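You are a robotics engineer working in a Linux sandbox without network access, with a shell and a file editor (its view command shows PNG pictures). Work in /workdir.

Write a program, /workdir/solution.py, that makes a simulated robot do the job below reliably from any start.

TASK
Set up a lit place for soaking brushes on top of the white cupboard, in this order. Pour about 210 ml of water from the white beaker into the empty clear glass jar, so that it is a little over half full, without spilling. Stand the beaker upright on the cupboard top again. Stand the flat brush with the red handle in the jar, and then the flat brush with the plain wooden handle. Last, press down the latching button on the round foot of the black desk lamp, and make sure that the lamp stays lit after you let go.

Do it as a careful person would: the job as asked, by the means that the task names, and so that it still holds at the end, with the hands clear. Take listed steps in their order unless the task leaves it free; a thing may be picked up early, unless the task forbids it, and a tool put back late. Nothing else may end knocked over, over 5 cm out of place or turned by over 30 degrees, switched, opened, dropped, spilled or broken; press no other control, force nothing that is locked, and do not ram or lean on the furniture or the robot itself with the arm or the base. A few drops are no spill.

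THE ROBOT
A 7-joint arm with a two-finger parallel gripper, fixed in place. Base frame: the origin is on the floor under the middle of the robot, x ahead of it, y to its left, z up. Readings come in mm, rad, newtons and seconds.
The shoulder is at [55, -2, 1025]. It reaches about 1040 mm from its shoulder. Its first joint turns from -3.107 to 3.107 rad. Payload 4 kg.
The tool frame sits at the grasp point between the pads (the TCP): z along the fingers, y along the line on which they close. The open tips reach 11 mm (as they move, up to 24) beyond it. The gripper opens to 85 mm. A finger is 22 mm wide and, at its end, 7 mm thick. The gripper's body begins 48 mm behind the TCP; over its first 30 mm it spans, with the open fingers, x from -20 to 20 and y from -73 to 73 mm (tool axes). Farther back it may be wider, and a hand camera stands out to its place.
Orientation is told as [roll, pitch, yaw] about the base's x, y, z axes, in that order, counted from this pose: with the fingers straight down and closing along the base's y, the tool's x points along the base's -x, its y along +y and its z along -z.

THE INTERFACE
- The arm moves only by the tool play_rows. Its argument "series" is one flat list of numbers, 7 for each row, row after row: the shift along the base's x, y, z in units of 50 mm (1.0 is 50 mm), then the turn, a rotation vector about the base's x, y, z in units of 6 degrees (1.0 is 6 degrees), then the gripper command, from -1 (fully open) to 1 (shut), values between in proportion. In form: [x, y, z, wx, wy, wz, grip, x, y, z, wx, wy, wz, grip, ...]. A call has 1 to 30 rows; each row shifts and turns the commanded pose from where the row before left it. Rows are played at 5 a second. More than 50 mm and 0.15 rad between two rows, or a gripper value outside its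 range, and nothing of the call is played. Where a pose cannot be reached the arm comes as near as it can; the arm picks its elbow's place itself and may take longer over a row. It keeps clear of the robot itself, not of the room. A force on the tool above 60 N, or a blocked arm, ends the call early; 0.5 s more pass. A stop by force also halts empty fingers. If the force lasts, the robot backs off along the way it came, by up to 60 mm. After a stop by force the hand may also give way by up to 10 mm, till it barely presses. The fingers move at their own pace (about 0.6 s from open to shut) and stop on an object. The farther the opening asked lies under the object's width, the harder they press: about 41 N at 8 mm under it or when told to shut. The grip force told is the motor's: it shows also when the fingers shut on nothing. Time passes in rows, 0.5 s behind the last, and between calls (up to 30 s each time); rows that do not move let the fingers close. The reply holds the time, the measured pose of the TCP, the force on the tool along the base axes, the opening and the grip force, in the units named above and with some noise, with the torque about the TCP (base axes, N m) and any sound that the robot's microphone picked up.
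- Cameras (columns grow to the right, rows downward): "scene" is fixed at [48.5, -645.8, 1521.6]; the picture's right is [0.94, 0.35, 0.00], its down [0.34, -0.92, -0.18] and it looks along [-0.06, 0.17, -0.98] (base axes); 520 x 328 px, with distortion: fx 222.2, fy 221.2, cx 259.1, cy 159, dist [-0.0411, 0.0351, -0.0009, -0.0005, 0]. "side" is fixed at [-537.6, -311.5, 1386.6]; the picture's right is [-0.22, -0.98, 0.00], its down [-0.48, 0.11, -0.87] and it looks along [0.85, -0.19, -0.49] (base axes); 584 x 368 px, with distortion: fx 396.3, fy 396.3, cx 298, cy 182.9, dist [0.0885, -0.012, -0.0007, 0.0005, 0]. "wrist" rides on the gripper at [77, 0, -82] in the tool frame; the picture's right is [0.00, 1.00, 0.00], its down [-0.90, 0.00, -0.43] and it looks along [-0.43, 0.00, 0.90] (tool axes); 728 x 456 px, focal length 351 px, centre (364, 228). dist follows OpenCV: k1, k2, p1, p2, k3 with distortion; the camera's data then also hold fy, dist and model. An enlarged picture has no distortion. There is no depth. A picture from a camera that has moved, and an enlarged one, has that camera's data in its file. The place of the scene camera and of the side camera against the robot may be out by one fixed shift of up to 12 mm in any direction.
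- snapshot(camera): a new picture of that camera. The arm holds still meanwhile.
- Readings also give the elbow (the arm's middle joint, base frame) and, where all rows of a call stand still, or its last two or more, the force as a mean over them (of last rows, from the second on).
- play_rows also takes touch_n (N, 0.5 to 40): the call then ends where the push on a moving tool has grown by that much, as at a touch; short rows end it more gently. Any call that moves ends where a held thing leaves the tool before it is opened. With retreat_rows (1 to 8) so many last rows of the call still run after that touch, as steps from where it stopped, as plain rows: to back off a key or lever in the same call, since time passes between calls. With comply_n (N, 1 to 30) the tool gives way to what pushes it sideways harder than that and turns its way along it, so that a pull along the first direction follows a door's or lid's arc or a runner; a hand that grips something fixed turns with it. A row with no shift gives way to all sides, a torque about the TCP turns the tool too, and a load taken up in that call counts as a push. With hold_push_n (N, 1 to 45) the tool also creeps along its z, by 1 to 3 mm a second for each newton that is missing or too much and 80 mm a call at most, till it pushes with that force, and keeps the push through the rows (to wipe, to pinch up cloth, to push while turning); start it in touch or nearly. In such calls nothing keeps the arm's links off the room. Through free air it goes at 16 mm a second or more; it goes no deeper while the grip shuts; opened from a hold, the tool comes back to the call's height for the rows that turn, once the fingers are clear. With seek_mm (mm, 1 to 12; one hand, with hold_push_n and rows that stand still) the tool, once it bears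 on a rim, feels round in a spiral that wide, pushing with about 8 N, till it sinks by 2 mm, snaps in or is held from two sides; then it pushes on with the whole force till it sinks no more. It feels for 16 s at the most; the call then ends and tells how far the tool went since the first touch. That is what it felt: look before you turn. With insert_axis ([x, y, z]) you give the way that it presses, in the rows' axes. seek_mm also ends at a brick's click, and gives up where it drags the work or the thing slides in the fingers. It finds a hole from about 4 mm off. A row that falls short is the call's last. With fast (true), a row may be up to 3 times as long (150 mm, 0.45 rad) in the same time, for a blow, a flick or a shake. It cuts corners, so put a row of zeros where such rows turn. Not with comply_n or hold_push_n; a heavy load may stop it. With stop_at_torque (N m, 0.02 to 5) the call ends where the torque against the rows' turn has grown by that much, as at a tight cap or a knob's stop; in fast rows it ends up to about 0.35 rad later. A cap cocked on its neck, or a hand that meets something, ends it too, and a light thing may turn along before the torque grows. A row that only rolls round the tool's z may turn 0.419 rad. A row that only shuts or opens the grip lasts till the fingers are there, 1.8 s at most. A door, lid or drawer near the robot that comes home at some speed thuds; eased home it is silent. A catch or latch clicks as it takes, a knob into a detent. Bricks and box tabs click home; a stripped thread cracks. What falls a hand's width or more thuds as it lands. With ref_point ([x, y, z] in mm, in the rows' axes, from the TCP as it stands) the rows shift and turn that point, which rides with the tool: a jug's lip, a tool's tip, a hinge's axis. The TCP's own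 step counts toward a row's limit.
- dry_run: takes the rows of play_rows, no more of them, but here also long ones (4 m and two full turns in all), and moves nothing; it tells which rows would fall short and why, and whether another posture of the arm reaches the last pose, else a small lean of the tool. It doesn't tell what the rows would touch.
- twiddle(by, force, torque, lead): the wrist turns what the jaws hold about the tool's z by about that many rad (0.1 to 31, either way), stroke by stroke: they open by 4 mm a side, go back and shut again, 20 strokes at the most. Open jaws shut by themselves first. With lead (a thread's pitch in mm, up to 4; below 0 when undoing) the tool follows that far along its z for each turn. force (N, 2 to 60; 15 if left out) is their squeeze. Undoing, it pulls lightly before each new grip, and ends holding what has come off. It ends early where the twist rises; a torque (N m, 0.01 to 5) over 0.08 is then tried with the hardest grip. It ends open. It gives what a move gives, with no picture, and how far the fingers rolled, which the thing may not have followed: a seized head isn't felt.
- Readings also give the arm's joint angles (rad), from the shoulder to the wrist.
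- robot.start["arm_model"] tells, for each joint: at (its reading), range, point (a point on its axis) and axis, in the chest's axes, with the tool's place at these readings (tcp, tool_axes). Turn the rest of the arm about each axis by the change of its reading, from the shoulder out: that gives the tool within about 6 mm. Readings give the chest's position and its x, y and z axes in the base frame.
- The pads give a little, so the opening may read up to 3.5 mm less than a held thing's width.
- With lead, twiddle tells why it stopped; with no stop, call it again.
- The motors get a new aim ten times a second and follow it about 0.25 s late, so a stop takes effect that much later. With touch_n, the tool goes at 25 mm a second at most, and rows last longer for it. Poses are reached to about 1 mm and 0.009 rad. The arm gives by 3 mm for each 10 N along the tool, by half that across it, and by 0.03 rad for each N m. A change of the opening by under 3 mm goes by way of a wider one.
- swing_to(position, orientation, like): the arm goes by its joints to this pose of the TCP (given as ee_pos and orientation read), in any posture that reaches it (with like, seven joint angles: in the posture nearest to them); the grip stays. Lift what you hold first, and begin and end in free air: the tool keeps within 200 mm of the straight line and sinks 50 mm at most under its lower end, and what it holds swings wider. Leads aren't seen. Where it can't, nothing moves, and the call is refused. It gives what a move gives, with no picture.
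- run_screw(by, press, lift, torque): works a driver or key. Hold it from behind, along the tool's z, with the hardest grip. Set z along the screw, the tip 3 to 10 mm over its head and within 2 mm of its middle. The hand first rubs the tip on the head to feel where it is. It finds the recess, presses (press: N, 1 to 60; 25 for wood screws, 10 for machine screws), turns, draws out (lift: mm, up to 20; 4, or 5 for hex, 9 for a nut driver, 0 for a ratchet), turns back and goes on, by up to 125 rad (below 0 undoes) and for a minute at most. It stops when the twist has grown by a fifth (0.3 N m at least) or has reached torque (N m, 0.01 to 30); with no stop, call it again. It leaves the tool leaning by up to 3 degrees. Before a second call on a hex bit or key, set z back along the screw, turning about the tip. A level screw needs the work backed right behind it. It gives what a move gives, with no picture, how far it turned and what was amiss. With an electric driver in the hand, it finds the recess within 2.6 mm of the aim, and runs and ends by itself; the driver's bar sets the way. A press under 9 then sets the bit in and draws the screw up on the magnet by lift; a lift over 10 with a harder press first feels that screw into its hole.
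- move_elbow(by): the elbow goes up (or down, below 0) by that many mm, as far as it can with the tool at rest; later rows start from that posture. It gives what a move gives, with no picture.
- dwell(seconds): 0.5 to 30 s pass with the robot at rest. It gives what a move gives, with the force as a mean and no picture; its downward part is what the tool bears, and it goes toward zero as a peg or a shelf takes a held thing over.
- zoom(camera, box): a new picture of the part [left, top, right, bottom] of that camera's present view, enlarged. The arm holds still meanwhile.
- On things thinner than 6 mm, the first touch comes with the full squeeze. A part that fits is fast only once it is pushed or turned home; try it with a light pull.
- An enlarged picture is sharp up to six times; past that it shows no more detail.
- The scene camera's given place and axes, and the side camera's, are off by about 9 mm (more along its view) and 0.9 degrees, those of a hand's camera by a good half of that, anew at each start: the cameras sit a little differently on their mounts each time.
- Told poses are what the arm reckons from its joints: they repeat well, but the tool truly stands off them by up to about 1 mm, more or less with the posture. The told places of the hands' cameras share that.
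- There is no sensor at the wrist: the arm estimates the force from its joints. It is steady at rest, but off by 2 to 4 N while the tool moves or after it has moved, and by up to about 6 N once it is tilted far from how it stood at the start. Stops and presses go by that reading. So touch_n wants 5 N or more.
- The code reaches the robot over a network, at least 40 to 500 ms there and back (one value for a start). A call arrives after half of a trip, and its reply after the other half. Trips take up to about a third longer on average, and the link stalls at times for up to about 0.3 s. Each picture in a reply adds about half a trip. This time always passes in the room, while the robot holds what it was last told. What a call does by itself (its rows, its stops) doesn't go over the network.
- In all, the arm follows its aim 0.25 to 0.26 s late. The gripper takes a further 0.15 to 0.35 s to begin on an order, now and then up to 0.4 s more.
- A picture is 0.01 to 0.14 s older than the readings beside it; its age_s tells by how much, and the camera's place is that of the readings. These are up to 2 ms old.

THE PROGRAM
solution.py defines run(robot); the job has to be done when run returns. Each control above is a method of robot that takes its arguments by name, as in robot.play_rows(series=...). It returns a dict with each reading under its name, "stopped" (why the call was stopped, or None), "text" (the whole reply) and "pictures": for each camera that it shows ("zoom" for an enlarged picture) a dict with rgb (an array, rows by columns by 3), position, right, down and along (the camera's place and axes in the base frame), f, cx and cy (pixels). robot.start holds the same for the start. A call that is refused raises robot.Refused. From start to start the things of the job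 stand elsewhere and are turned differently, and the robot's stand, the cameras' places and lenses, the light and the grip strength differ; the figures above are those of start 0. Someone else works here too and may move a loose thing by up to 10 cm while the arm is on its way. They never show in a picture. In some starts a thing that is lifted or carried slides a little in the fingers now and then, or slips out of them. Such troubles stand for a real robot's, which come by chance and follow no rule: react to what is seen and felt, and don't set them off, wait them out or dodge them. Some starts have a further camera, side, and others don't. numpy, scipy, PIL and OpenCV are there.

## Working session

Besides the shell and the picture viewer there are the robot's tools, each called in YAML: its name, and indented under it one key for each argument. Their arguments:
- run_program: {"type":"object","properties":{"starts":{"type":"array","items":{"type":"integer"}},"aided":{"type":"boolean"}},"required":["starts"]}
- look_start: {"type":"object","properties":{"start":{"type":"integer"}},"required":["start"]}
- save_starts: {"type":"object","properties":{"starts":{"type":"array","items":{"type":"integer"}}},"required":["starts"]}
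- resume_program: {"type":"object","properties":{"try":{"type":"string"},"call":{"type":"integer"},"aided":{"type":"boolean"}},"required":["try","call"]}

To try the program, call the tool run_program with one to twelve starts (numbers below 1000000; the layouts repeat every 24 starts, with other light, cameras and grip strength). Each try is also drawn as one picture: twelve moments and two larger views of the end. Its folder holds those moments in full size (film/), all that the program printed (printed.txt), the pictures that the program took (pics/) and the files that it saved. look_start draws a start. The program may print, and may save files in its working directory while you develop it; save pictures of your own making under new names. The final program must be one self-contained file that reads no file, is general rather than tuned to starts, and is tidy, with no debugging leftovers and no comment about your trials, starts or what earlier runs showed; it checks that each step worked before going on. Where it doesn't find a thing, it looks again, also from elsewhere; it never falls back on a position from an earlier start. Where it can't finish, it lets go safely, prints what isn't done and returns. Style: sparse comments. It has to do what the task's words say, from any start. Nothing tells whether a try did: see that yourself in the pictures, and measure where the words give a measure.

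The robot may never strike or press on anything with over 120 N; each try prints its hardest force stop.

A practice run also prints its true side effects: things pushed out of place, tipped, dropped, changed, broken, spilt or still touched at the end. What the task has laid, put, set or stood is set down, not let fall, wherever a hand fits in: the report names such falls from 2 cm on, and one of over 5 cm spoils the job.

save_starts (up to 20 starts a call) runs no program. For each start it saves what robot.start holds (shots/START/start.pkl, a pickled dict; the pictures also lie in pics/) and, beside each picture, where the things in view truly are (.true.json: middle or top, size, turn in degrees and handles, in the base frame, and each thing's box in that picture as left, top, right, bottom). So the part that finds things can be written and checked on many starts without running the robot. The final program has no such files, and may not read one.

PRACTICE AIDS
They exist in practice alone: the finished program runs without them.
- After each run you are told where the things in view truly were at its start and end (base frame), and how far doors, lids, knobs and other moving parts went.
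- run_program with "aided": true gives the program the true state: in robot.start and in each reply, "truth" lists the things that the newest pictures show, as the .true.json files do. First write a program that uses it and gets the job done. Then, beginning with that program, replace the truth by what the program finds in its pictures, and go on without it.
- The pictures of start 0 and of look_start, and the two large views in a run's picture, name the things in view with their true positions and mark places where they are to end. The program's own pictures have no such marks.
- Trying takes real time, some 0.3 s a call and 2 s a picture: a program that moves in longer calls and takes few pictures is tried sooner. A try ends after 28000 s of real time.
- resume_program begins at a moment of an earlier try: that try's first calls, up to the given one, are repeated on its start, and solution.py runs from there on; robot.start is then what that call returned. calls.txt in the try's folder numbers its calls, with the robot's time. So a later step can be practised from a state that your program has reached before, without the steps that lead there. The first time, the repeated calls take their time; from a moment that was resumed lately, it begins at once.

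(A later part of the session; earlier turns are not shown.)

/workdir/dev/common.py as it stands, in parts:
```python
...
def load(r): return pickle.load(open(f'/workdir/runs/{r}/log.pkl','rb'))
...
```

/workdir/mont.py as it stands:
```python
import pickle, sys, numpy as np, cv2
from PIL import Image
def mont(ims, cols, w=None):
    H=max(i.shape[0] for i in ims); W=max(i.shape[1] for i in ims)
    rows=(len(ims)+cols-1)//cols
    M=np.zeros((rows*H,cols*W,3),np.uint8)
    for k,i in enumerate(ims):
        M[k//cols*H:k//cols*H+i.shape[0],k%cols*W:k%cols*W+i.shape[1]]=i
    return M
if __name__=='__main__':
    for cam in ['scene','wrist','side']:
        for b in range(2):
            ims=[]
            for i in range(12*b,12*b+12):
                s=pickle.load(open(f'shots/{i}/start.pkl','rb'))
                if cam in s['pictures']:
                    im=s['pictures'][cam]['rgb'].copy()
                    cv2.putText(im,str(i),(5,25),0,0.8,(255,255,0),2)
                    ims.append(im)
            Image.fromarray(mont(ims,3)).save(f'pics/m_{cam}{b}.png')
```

```bash
cd /workdir/runs/019_start128;  grep -v -E "search_ring|= find |> find " out.txt | cut -c1-260 | sed -n '/> fill_jar/,$p' | head -90
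```

```text
   24 > fill_jar 
   24  > water_in beaker
   28    pic 7 call 16
   28    spot beaker True [  61.32 -481.06  920.  ] err [-0.7  0.9]
   28   = water_level V7 beaker [  61.32 -48 -> 70.88 
   32    pic 8 call 18
   32    spot beaker True [  60.62 -481.07  920.  ] err [-1.4  0.9]
   32   = water_level V8 beaker [  60.62 -48 -> 70.66 
   32  = water_in  -> 364.68 
   32  > take_beaker 
   32   = plan_beaker  -> ((120,-1,35),[-1.13  0.25  0.    1.87  0.71  1.08 -1.85],-10.41) 
   33   play_rows call 19 at [  51.5 -450.6 1061.2] F [0.2, -0.2, 1.0] op 41.6 
   39   pic 9 call 22
   39   spot beaker True [  61.32 -480.93  920.  ] err [-0.7  1.1]
   42   play_rows call 23 at [  38.3 -440.6  908.4] F [0.7, -0.4, -0.6] op 41.6 
   43   play_rows call 24 at [  38.8 -440.9  908.7] F [0.6, -2.4, 0.2] op 8.8 
   45   TRUTH white beaker [62.0, -482.0, 860.0] -> [56.0, -478.0, 883.0] 163.0 3
   45   pic 10 call 26
   45   = beaker_in_hand V10 ([  38.9 -440.9  9 -> ([  6.38 -44.19  -3.81],R) 
   47   play_rows call 27 at [  38.4 -440.1 1034. ] F [1.0, -1.1, -0.6] op 0.0 stopped in row 5: the held thing left the tool; the commanded pose is now the measured one
   47   ! take_beaker Failed('the arm was stopped on its way')
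   47  > recover 
   50   play_rows call 29 at [  38.4 -440.1 1033.9] F [0.7, -1.7, -1.1] op 42.0 
   51   play_rows call 30 at [  37.6 -441.1 1032.7] F [0.5, -1.3, -1.0] op 42.0 
   54   TRUTH white beaker [56.0, -478.0, 883.0] -> [10.0, -423.0, 860.0] 147.0 0
   54   pic 11 call 32
   54   spot jar True [ 207.96 -625.97  895.  ] err [-1.  1.]
   56   pic 12 call 34
   56   spot beaker True [   9.24 -422.12  920.  ] err [-0.8  0.9]
   57   pic 13 call 36
   57   spot beaker True [   8.83 -422.3   920.  ] err [-1.2  0.7]
   57  > take_beaker 
   57   = plan_beaker  -> ((80,-1,35),[-1.2   0.4   0.    1.65  0.52  1.46 -2.27],-12.17) 
   58   play_rows call 37 at [  60.2 -384.9 1041.1] F [0.7, -2.0, -1.0] op 42.0 
   65   pic 14 call 40
   65   spot beaker True [  10.41 -422.09  920.  ] err [0.4 0.9]
   68   play_rows call 41 at [  18.2 -376.6  907.6] F [0.6, -0.1, 0.3] op 42.0 
   70   play_rows call 42 at [  18.3 -376.7  908.9] F [0.5, -0.5, 1.3] op 8.4 
   72   TRUTH white beaker [10.0, -423.0, 860.0] -> [9.0, -416.0, 882.0] 145.0 3
   72   pic 15 call 44
   72   = beaker_in_hand V15 ([  18.8 -376.7  9 -> ([  5.91 -43.18  -4.53],R) 
   74  = take_beaker  -> -1 
   74  > pour -1 364.68 210.00
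   74   = plan_pour ([  5.91 -43.18  -4.53 -> ([ 0.  0. 95.],[1. 0. 0.]) 
   75   play_rows call 46 at [  18.7 -376.3 1033.5] F [0.2, -1.6, -0.4] op 0.0 stopped in row 2: the held thing left the tool; the commanded pose is now the measured one
   75   ! pour Failed('the arm was stopped on its way')
   75  > recover 
   78   play_rows call 48 at [  18.6 -376.4 1033.5] F [1.0, -1.5, -0.4] op 42.3 
   81   TRUTH white beaker [9.0, -416.0, 882.0] -> [15.0, -283.0, 859.0] 106.0 6
   81   pic 16 call 50
   81   spot jar True [ 208.23 -626.3   895.  ] err [-0.8  0.7]
   84   pic 17 call 52
   84   spot beaker False [  10.41 -422.09  920.  ] 
   90   pic 18 call 54
   90   spot beaker False [  10.41 -422.09  920.  ] 
   90   > sweep (beaker) -70
   92    pic 19 call 56
   92    spot foot False [ 642.26 -584.08  812.  ] 
   96    pic 20 call 58
   96    spot foot False [ 642.26 -584.08  812.  ] 
   98    pic 21 call 60
   98    spot foot True [ 640.52 -587.08  812.  ] 
   98    spot beaker False [  10.41 -422.09  920.  ] 
   98   = sweep  -> (V19,V20,V21) 1.4s
  106   pic 22 call 62
  106   spot beaker False [  10.41 -422.09  920.  ] 
  120   pic 23 call 64
  120   spot beaker False [  10.41 -422.09  920.  ] 
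  120   > sweep (beaker) 70
  127    pic 24 call 66
  127    spot foot True [ 637.76 -589.71  812.  ] 
  129    pic 25 call 68
  129    spot foot True [ 635.76 -585.71  812.  ] 
  131    pic 26 call 70
  131    spot foot True [ 642.36 -586.24  812.  ] 
  131    spot beaker False [  10.41 -422.09  920.  ] 
  131   = sweep  -> (V24,V25,V26) 1.5s
  141   pic 27 call 72
  141   spot beaker False [  10.41 -422.09  920.  ] 
  147   pic 28 call 74
  147   spot beaker False [  10.41 -422.09  920.  ] 
  147   > sweep (beaker) 0
  150    pic 29 call 76
  150    spot foot True [ 626.31 -587.05  812.  ] 
  151    pic 30 call 78
  151    spot foot True [ 628.31 -581.05  812.  ] 
  154    pic 31 call 80
  154    spot foot True [ 645.75 -587.5   812.  ] 
  154    spot beaker False [  10.41 -422.09  920.  ] 
  154   = sweep  -> (V29,V30,V31) 1.4s
```

View /workdir/runs/019_start128/film.png

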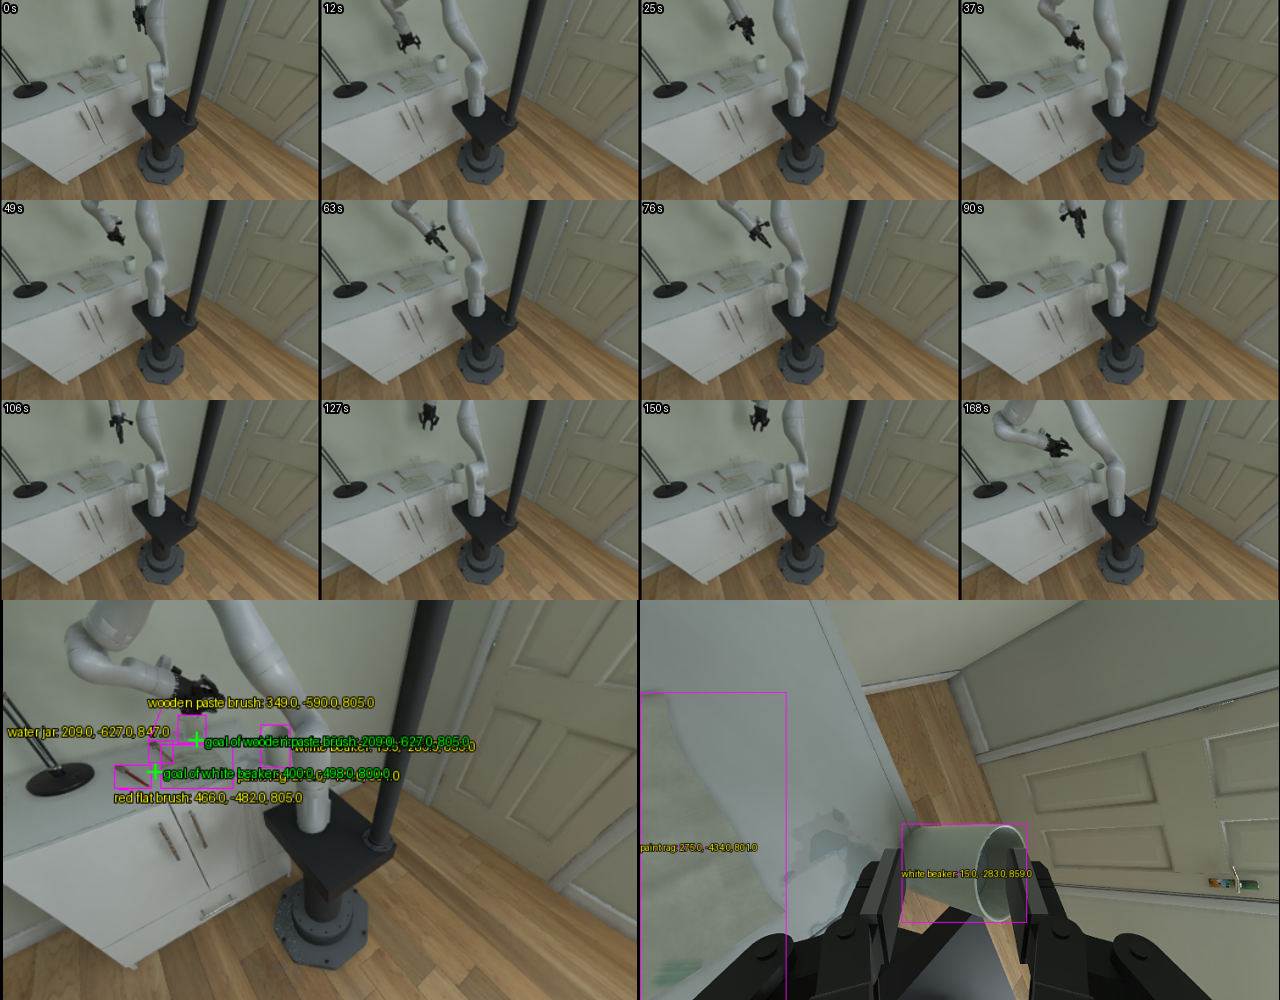

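```bash
cd /workdir/dev; cat common.py; cat > t_show.py <<'EOF'
import sys, pickle, numpy as np, cv2
log = pickle.load(open(f'../runs/{sys.argv[1]}/log.pkl','rb'))
ims = [log[int(i)][1]['rgb'] for i in sys.argv[2:]]
while len(ims) % 2: ims.append(ims[0]*0)
im = np.vstack([np.hstack(ims[i:i+2]) for i in range(0,len(ims),2)])
cv2.imwrite('../pics/a.png', im[...,::-1])
EOF
python3 t_show.py 019_start128 9 10 14 15; sed -n 20,50p ../runs/019_start128/calls.txt; for r in ../runs/019_* ../runs/018_*; do echo $r $(grep -m1 "plan_beaker" $r/out.txt | cut -c20-60) $(grep -A8 "plan_beaker" $r/out.txt | grep -o "op [0-9.]*" | sed -n 3p) $(grep -m4 "beaker_in_hand" $r/out.txt | sed 's/.*-> (//; s/,R.*//'); done
```

```text
import pickle, sys, numpy as np, cv2
sys.path.insert(0,'/workdir')
from PIL import Image
from mont import mont
RUNS=['011_start3','011_start8','016_start96','016_start100','016_start102','016_start109','016_start112','016_start113']
def load(r): return pickle.load(open(f'/workdir/runs/{r}/log.pkl','rb'))
def proj(p,P):
    d=np.asarray(P,float)-p['position']; z=d@p['along']
    return np.stack([p['cx']+p['f']*(d@p['right'])/z,p['cy']+p['f']*(d@p['down'])/z],-1)
def crop(p,P,half,size=400):
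    d=np.asarray(P,float)-p['position']; z=d@p['along']; u,v=proj(p,P); h=half*p['f']/z; k=size/2/h
    M=np.array([[k,0,size/2-k*u],[0,k,size/2-k*v]])
    return cv2.warpAffine(p['rgb'],M,(size,size),flags=cv2.INTER_CUBIC),M
def save(ims,cols,name='a'): Image.fromarray(mont(ims,cols)).save(f'/workdir/pics/{name}.png')
def lib(*more):
    g={}
    exec(compile(''.join(open(f'/workdir/dev/{n}.py').read() for n in ('s1_kin','s2_arm','s3_see','s4_plans')+more),'lib','exec'),g); return g
np.set_printoptions(precision=2,suppress=True,linewidth=200)
def cupboard(T):
    c=T['supply cupboard top_top']; a=np.radians(c['yaw']-180.); U=np.array([np.cos(a),np.sin(a),0]); return np.array(c['top'],float),U,np.cross([0,0,1.],U)
20 37.3 s swing_to
21 38.8 s play_rows
22 38.9 s snapshot
23 42.0 s play_rows
24 43.4 s play_rows
25 44.8 s play_rows
26 45.0 s snapshot
27 47.4 s play_rows
28 49.0 s dwell
29 50.4 s play_rows
30 51.2 s play_rows
31 53.6 s swing_to
32 53.7 s snapshot
33 55.6 s swing_to
34 55.7 s snapshot
35 57.2 s swing_to
36 57.3 s snapshot
37 58.5 s play_rows
38 63.4 s swing_to
39 64.9 s play_rows
40 65.0 s snapshot
41 67.9 s play_rows
42 70.0 s play_rows
43 71.5 s play_rows
44 71.6 s snapshot
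45 73.7 s play_rows
46 74.6 s play_rows
47 76.2 s dwell
48 77.6 s play_rows
49 81.3 s swing_to
50 81.4 s snapshot
../runs/019_start123 er -> ((170,-1,35),[-0.75 0.37 0. 1 op 8.4 [ 6.11 -44.03 -6.89] [ 5.51 -43.53 -2.28] [ 4.59 -46.46 -0.01] [ 4.9 -47.34 0.05]
../runs/019_start125 er -> ((410,1,25),[-1.23 0.15 0. 1. op 6.8 [ 4.97 43.75 -7.97] [ 5.03 43.77 -8.39] [ 5.68 44.14 -8.65] [ 5.39 44.4 -8.19]
../runs/019_start128 er -> ((120,-1,35),[-1.13 0.25 0. 1 op 8.8 [ 6.38 -44.19 -3.81] [ 5.91 -43.18 -4.53]
../runs/019_start129 er -> ((230,-1,35),[-1.45 0.16 0. 1 op 8.4 [ 6.05 -44.22 -5.8 ] [ 5.81 -43.77 -6. ] 66 = beaker_in_hand V12 ([ 445.5 -423.1 10 -> None [ 6.39 -40.46 -11.68]
../runs/019_start130 er -> ((470,1,35),[-1.76 0.29 0. 1. op 8.8 [ 5.43 43.97 -7.16] [ 6.55 43.4 -6.19] [ 5.95 43.92 -7.12] [ 6.16 43.7 -7.45]
../runs/019_start131 er -> ((180,-1,25),[-1.81 0.08 0. 1 op 6.7 [ 7. -43.86 -6.66] [ 5.2 -43.69 -5.68] [ 4.94 -44.37 -4.95] [ 4.92 -42.45 -6.53]
../runs/019_start132 er -> ((120,-1,35),[-1.21 0.49 0. 1 op 8.8 [ 4.56 -44.62 -7.52] [ 5.65 -44.33 -3.83] [ 5.44 -43.85 -6.09] [ 5.57 -42.4 -8.11]
../runs/019_start133 er -> ((320,-1,25),[-1.4 0.23 0. 1 op 7.3 [ 6.55 -44.86 -6.83] [ 6.45 -45.33 -4.78] [ 2.47 -44.22 -6.21] [ 2.87 -44.04 -5.89]
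../runs/019_start134 er -> ((240,-1,25),[-1.6 0.11 0. 1 op 6.8 [ 6.83 -45.18 -7.35] [ 4.26 -45.23 -4.32] [ 3.89 -44.61 -3.71] [ 6.14 -45.22 -3.66]
../runs/019_start135 er -> ((200,-1,25),[-1. 0.36 0. 1 op 6.8 [ 6.15 -44.1 -7.17] [ 6.13 -43.93 -7.35] [ 5.77 -43.78 -8.48] [ 6.15 -43.74 -8.31]
../runs/019_start136 er -> ((280,-1,35),[-1.58 0.21 0. 1 op 9.0 [ 5.12 -45.21 -6.41] [ 5.75 -45.24 -5.46] [ 5.58 -45.13 -5.56] [ 5.8 -45.34 -5.19]
../runs/019_start137 er -> ((440,1,35),[-1.23 0.39 0. 1. op 8.4 [ 5.6 44.61 -6.2 ] [ 5.53 44.28 -4.61] [ 5.14 46.25 -4.62] [ 5.13 47.13 -4.12]
../runs/018_start121 er -> ((230,-1,35),[-1.18 0.56 0. 1 op 9.2 [ 4.86 -45.48 -4.32] [ 5.33 -43.94 -5.83] [ 5.43 -44.31 -6.32] [ 5.27 -43.95 -7.37]
../runs/018_start122 er -> ((400,1,25),[-2.01 0.54 -0.5 1. op 6.7 [ 6.62 44.67 -7.49] [ 5.93 44.87 -6.92] [ 6.51 45.22 -7.61] [ 6.54 45.39 -7.73]
../runs/018_start124 er -> ((210,-1,35),[-2.02 0.15 0. 2 op 8.3 [ 6.11 -44.16 -3.59] [ 5.91 -44.09 -3.8 ] [ 6.47 -43.92 -5. ] [ 6.43 -43.87 -4.69]
../runs/018_start126 er -> ((350,1,35),[-0.49 0.45 0. 1. op 8.8 [ 5.78 44.24 -5.57] [ 6.21 44.07 -6.26] [ 6.11 44.85 -4.98] [ 5.48 46.13 -4.21]
../runs/018_start127 er -> ((250,-1,25),[-1.56 0.19 0. 1 op 6.6 [ 6.53 -43.9 -8.05] [ 6.65 -43.75 -8.18] [ 6.73 -43.38 -9.15] [ 6.44 -43.24 -8.53]
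../runs/018_start96 er -> ((330,1,35),[-1.23 0.18 0. 1. op 9.2 [ 7.43 43.81 -5.47] [ 7.8 43.83 -5.12] [ 7.24 45.32 -3.8 ] [ 7.26 46.28 -3.49]
```

View /workdir/pics/a.png

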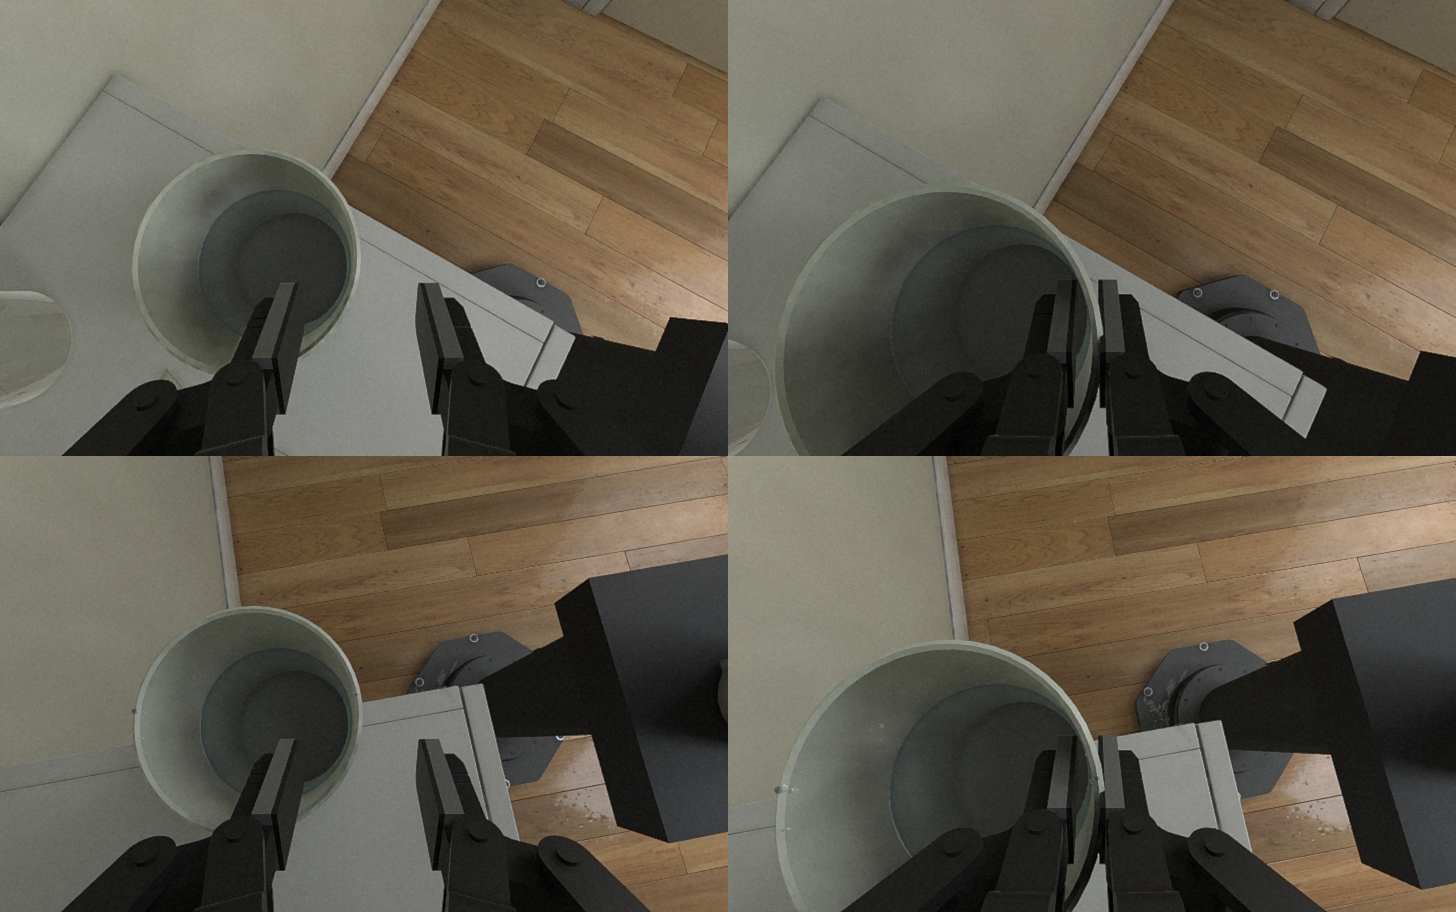

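```bash
cd /workdir/dev; cat > x_lift.py <<'EOF'
import numpy as np
def run(robot):
    def show(tag, r):
        s = robot.snapshot(camera="wrist")
        t = [x for x in s["truth"] if x["name"] == "white beaker"]
        print(tag, round(r["clock"],1), r["ee_pos"], "op", r["opening"], "gf", r["gripper_force"], r["contact_force"], r["ft_torque"], r["stopped"], [(x["centre"], x.get("yaw"), x.get("tilt")) for x in t])
    show("start", robot.start)
    show("25", robot.play_rows(series=[0,0,0.125,0,0,0,1]*4))
    for k in range(3):
        show("wait", robot.dwell(seconds=2))
    for k in range(10):
        show("up", robot.play_rows(series=[0,0,0.2,0,0,0,1]))
    for k in range(3):
        show("wait", robot.dwell(seconds=2))
EOF
cp x_lift.py ../solution.py
```

```text
(no output)
```

resume_program:
  try: "019_start128"
  call: 24
  aided: true

```text
start 128: the program ran to its end; ended at 72 s after 35 calls; force stops 0; side effects: beaker is still touched; picture: runs/020_start128/film.png
truly, at the start (base frame, mm): white beaker middle [62.0, -482.0, 860.0], turned 166.0 degrees; water jar middle [209.0, -627.0, 847.0], turned -168.0 degrees; supply cupboard top top [400.0, -498.0, 800.0], turned 180.0 degrees; red flat brush middle [466.0, -482.0, 805.0], turned -71.0 degrees; water jar top [209.0, -627.0, 805.0], turned -168.0 degrees; wooden paste brush middle [349.0, -590.0, 805.0], turned -80.0 degrees; desk lamp switch middle [603.0, -558.0, 822.0], slid to -0.0 (shut 0.0, open 2.0)
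truly, at the end (base frame, mm): white beaker middle [47.0, -483.0, 959.0], turned 159.0 degrees; water jar middle [209.0, -627.0, 847.0], turned -168.0 degrees; supply cupboard top top [400.0, -498.0, 800.0], turned 180.0 degrees; red flat brush middle [466.0, -482.0, 805.0], turned -71.0 degrees; water jar top [209.0, -627.0, 805.0], turned -168.0 degrees; wooden paste brush middle [349.0, -590.0, 805.0], turned -80.0 degrees; desk lamp switch middle [603.0, -558.0, 822.0], slid to -0.0 (shut 0.0, open 2.0); paint rag middle [275.0, -434.0, 801.0], its own corners [[171.0, -332.0, 801.0], [170.0, -527.0, 801.0], [366.0, -529.0, 801.0], [368.0, -335.0, 802.0]], 100% lying open
truly, parts that move: desk lamp switch slides from 0 (shut) to 2 (open) mm: -0 at the start, -0 to -0 on the way, -0 at the end; right supply cupboard door turns from 0 (shut) to 108 (open) degrees: 0 at the start, 0 to 0 on the way, 0 at the end
start 43.4 [38.7, -441.1, 908.7] op 8.8 gf 25.6 [0.6, -2.4, 0.2] [-0.02, -0.11, -0.09] None [([58.0, -479.0, 860.0], 163.0, 0)]
25 45.0 [37.7, -440.1, 932.8] op 8.0 gf 25.7 [0.8, -1.5, -6.4] [0.25, 0.36, -0.18] None [([55.0, -477.0, 883.0], 163.0, 3)]
wait 47.8 [38.1, -440.3, 932.9] op 8.0 gf 25.6 [0.8, -1.4, -5.1] [0.39, 0.31, -0.29] None [([55.0, -477.0, 883.0], 163.0, 3)]
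wait 50.6 [38.1, -440.3, 932.9] op 8.0 gf 25.9 [1.2, -1.8, -5.8] [0.39, 0.38, -0.3] None [([55.0, -477.0, 883.0], 163.0, 3)]
wait 53.4 [38.1, -440.3, 932.9] op 8.0 gf 26.2 [1.2, -1.5, -5.4] [0.36, 0.37, -0.27] None [([55.0, -477.0, 882.0], 163.0, 3)]
up 54.5 [37.8, -440.5, 943.3] op 8.0 gf 26.2 [1.2, -2.2, -4.5] [0.36, 0.32, -0.21] None [([55.0, -477.0, 893.0], 163.0, 3)]
up 55.5 [37.6, -439.8, 954.4] op 9.4 gf 14.0 [0.7, 0.0, -2.1] [0.47, 0.58, -0.25] None [([50.0, -486.0, 879.0], 160.0, 4)]
up 56.5 [38.7, -440.6, 963.2] op 3.8 gf 23.4 [0.7, -1.7, -5.1] [0.36, 0.22, -0.3] None [([48.0, -484.0, 889.0], 159.0, 5)]
up 57.5 [38.5, -440.5, 973.1] op 4.5 gf 23.6 [0.6, -0.3, -6.2] [0.24, 0.3, 0.03] None [([48.0, -484.0, 899.0], 159.0, 5)]
up 58.5 [37.8, -440.6, 983.3] op 4.5 gf 23.1 [1.3, -1.3, -5.7] [0.22, 0.32, -0.14] None [([47.0, -484.0, 909.0], 159.0, 5)]
up 59.6 [38.5, -441.3, 992.7] op 4.5 gf 23.0 [0.8, -1.0, -5.3] [0.21, 0.4, -0.18] None [([48.0, -484.0, 919.0], 159.0, 5)]
up 60.6 [38.0, -440.5, 1003.3] op 4.5 gf 23.8 [1.6, -0.3, -6.1] [0.14, 0.55, -0.09] None [([48.0, -483.0, 929.0], 159.0, 5)]
up 61.7 [38.2, -441.1, 1013.3] op 4.5 gf 22.9 [0.7, -2.1, -5.3] [0.44, 0.18, -0.22] None [([47.0, -484.0, 939.0], 159.0, 5)]
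up 62.7 [37.6, -440.6, 1022.7] op 4.5 gf 23.6 [1.3, 0.1, -6.6] [0.08, 0.49, -0.08] None [([47.0, -483.0, 949.0], 159.0, 5)]
up 63.7 [38.3, -440.7, 1033.5] op 4.5 gf 23.1 [2.0, -2.2, -5.2] [0.37, 0.47, -0.21] None [([48.0, -483.0, 959.0], 159.0, 5)]
wait 66.5 [38.3, -440.8, 1033.4] op 4.5 gf 22.9 [2.3, -0.7, -5.4] [0.14, 0.32, -0.25] None [([47.0, -483.0, 959.0], 159.0, 5)]
wait 69.2 [38.3, -440.8, 1033.4] op 4.5 gf 23.2 [2.8, -0.6, -5.1] [0.13, 0.37, -0.22] None [([47.0, -483.0, 959.0], 159.0, 5)]
wait 72.0 [38.3, -440.8, 1033.4] op 4.5 gf 23.0 [2.5, 0.1, -4.3] [0.04, 0.29, -0.03] None [([47.0, -483.0, 959.0], 159.0, 5)]
```

```bash
cd /workdir/dev; cat > x_lift.py <<'EOF'
import numpy as np
def run(robot):
    def show(tag, r):
        s = robot.snapshot(camera="wrist")
        t = [x for x in s["truth"] if x["name"] == "white beaker"]
        print(tag, round(r["clock"],1), r["ee_pos"], "op", r["opening"], s["opening"], "gf", r["gripper_force"], s["gripper_force"], r["contact_force"], r["stopped"], [(x["centre"], x.get("yaw"), x.get("tilt")) for x in t])
    show("start", robot.start)
    show("25", robot.play_rows(series=[0,0,0.125,0,0,0,1]*4))
    for k in range(3):
        show("dn", robot.play_rows(series=[0,0,-0.3,0,0,0,1]))
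        show("up", robot.play_rows(series=[0,0,0.3,0,0,0,1]))
    for k in range(2):
        show("x", robot.play_rows(series=[0.5,0,0,0,0,0,1]))
        show("x", robot.play_rows(series=[-0.5,0,0,0,0,0,1]))
    for k in range(12):
        show("up", robot.play_rows(series=[0,0,0.08,0,0,0,1]))
EOF
cp x_lift.py ../solution.py
```

```text
(no output)
```

resume_program:
  try: "019_start128"
  call: 24
  aided: true

```text
start 128: the program crashed; ended at 44 s after 1 calls; force stops 0; side effects: beaker is still touched; picture: runs/021_start128/film.png
truly, at the start (base frame, mm): white beaker middle [62.0, -482.0, 860.0], turned 166.0 degrees; water jar middle [209.0, -627.0, 847.0], turned -168.0 degrees; supply cupboard top top [400.0, -498.0, 800.0], turned 180.0 degrees; red flat brush middle [466.0, -482.0, 805.0], turned -71.0 degrees; water jar top [209.0, -627.0, 805.0], turned -168.0 degrees; wooden paste brush middle [349.0, -590.0, 805.0], turned -80.0 degrees; desk lamp switch middle [603.0, -558.0, 822.0], slid to -0.0 (shut 0.0, open 2.0)
truly, at the end (base frame, mm): white beaker middle [58.0, -479.0, 860.0], turned 163.0 degrees; water jar middle [209.0, -627.0, 847.0], turned -168.0 degrees; supply cupboard top top [400.0, -498.0, 800.0], turned 180.0 degrees; red flat brush middle [466.0, -482.0, 805.0], turned -71.0 degrees; water jar top [209.0, -627.0, 805.0], turned -168.0 degrees; wooden paste brush middle [349.0, -590.0, 805.0], turned -80.0 degrees; desk lamp switch middle [603.0, -558.0, 822.0], slid to -0.0 (shut 0.0, open 2.0); paint rag middle [275.0, -434.0, 801.0], its own corners [[171.0, -332.0, 801.0], [170.0, -527.0, 801.0], [366.0, -529.0, 801.0], [368.0, -335.0, 802.0]], 100% lying open; right supply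 cupboard door middle [201.0, -287.0, 541.0], turned to 0.0 degrees (shut 0.0, open 108.0)
truly, parts that move: desk lamp switch slides from 0 (shut) to 2 (open) mm: -0 at the start, -0 to -0 on the way, -0 at the end; right supply cupboard door turns from 0 (shut) to 108 (open) degrees: 0 at the start, 0 to 0 on the way, 0 at the end
Traceback (most recent call last):
  File "solution.py", line 7, in run
    show("start", robot.start)
    ~~~~^^^^^^^^^^^^^^^^^^^^^^
  File "solution.py", line 6, in show
    print(tag, round(r["clock"],1), r["ee_pos"], "op", r["opening"], s["opening"], "gf", r["gripper_force"], s["gripper_force"], r["contact_force"], r["stopped"], [(x["centre"], x.get("yaw"), x.get("tilt")) for x in t])
                                                                     ~^^^^^^^^^^^
KeyError: 'opening'
```

```bash
cd /workdir/dev; sed -i 's/s\["opening"\], //; s/s\["gripper_force"\], //' x_lift.py; cp x_lift.py ../solution.py
```

```text
(no output)
```

resume_program:
  try: "019_start128"
  call: 24
  aided: true

```text
start 128: the program ran to its end; ended at 68 s after 47 calls; force stops 0; side effects: beaker is still touched; picture: runs/022_start128/film.png
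truly, at the start (base frame, mm): white beaker middle [62.0, -482.0, 860.0], turned 166.0 degrees; water jar middle [209.0, -627.0, 847.0], turned -168.0 degrees; supply cupboard top top [400.0, -498.0, 800.0], turned 180.0 degrees; red flat brush middle [466.0, -482.0, 805.0], turned -71.0 degrees; water jar top [209.0, -627.0, 805.0], turned -168.0 degrees; wooden paste brush middle [349.0, -590.0, 805.0], turned -80.0 degrees; desk lamp switch middle [603.0, -558.0, 822.0], slid to -0.0 (shut 0.0, open 2.0)
truly, at the end (base frame, mm): white beaker middle [53.0, -480.0, 928.0], turned 162.0 degrees; water jar middle [209.0, -627.0, 847.0], turned -168.0 degrees; supply cupboard top top [400.0, -498.0, 800.0], turned 180.0 degrees; red flat brush middle [466.0, -482.0, 805.0], turned -71.0 degrees; water jar top [209.0, -627.0, 805.0], turned -168.0 degrees; wooden paste brush middle [349.0, -590.0, 805.0], turned -80.0 degrees; desk lamp switch middle [603.0, -558.0, 822.0], slid to -0.0 (shut 0.0, open 2.0); paint rag middle [275.0, -434.0, 801.0], its own corners [[171.0, -332.0, 801.0], [170.0, -527.0, 801.0], [366.0, -529.0, 801.0], [368.0, -335.0, 802.0]], 100% lying open
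truly, parts that move: desk lamp switch slides from 0 (shut) to 2 (open) mm: -0 at the start, -0 to -0 on the way, -0 at the end; right supply cupboard door turns from 0 (shut) to 108 (open) degrees: 0 at the start, 0 to 0 on the way, 0 at the end
start 43.4 [38.7, -441.1, 908.7] op 8.8 gf 25.6 [0.6, -2.4, 0.2] None [([58.0, -479.0, 860.0], 163.0, 0)]
25 45.0 [38.4, -440.7, 933.2] op 8.0 gf 25.7 [0.4, -1.4, -6.5] None [([56.0, -477.0, 883.0], 163.0, 3)]
dn 46.1 [38.5, -440.5, 917.8] op 8.0 gf 26.1 [0.6, -1.3, -4.1] None [([56.0, -477.0, 868.0], 163.0, 3)]
up 47.1 [38.2, -440.5, 932.8] op 8.0 gf 25.7 [1.2, -0.6, -5.4] None [([55.0, -477.0, 882.0], 163.0, 3)]
dn 48.2 [38.5, -440.6, 917.7] op 8.0 gf 26.0 [0.0, -1.6, -4.5] None [([56.0, -477.0, 867.0], 163.0, 3)]
up 49.3 [37.7, -440.6, 933.0] op 8.0 gf 25.9 [1.1, -0.3, -5.7] None [([55.0, -477.0, 883.0], 163.0, 3)]
dn 50.2 [38.6, -441.1, 918.2] op 8.0 gf 25.7 [1.9, -1.3, -5.4] None [([55.0, -477.0, 867.0], 163.0, 3)]
up 51.2 [38.3, -440.8, 933.2] op 8.0 gf 25.9 [0.1, -1.8, -5.7] None [([56.0, -478.0, 883.0], 163.0, 3)]
x 52.2 [63.5, -440.7, 932.6] op 8.0 gf 25.7 [-0.6, -2.1, -4.2] None [([81.0, -477.0, 882.0], 163.0, 3)]
x 53.2 [38.1, -441.2, 932.9] op 8.0 gf 25.3 [2.3, 0.7, -5.7] None [([55.0, -478.0, 882.0], 163.0, 3)]
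x 54.2 [62.9, -440.3, 932.0] op 8.0 gf 25.4 [-1.1, -1.6, -4.3] None [([81.0, -477.0, 882.0], 163.0, 3)]
x 55.3 [37.9, -440.6, 932.8] op 8.0 gf 25.3 [1.7, -0.1, -5.1] None [([55.0, -477.0, 882.0], 163.0, 3)]
up 56.3 [37.9, -440.7, 936.7] op 8.0 gf 25.7 [0.3, -1.5, -4.9] None [([55.0, -477.0, 886.0], 163.0, 3)]
up 57.3 [38.5, -441.1, 940.5] op 8.0 gf 25.2 [0.7, -1.7, -6.2] None [([56.0, -478.0, 890.0], 163.0, 3)]
up 58.3 [38.5, -440.9, 945.5] op 8.0 gf 25.8 [0.3, -1.8, -6.7] None [([56.0, -478.0, 895.0], 163.0, 3)]
up 59.3 [38.2, -440.9, 948.7] op 8.0 gf 26.1 [0.1, -0.5, -6.0] None [([55.0, -478.0, 898.0], 163.0, 3)]
up 60.3 [37.9, -440.9, 952.8] op 8.0 gf 26.0 [0.7, -0.9, -7.0] None [([55.0, -478.0, 902.0], 163.0, 3)]
up 61.3 [38.4, -441.2, 957.3] op 8.0 gf 26.1 [1.4, -0.5, -5.2] None [([56.0, -478.0, 907.0], 163.0, 3)]
up 62.3 [38.3, -441.2, 961.6] op 8.0 gf 25.8 [0.6, -1.1, -4.6] None [([55.0, -478.0, 911.0], 163.0, 3)]
up 63.3 [38.4, -440.6, 965.3] op 8.0 gf 25.6 [0.0, -1.3, -5.3] None [([56.0, -478.0, 915.0], 163.0, 3)]
up 64.3 [38.0, -440.6, 969.2] op 8.0 gf 25.9 [1.9, -0.9, -5.7] None [([55.0, -478.0, 919.0], 163.0, 3)]
up 65.3 [38.5, -440.1, 973.0] op 7.3 gf 25.8 [-0.1, -0.2, -5.2] None [([53.0, -479.0, 920.0], 162.0, 5)]
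up 66.3 [38.2, -440.3, 976.7] op 7.3 gf 26.2 [1.7, -0.7, -5.9] None [([52.0, -479.0, 924.0], 162.0, 5)]
up 67.3 [38.6, -441.1, 980.8] op 7.3 gf 25.8 [1.3, -0.9, -5.6] None [([53.0, -480.0, 928.0], 162.0, 5)]
```

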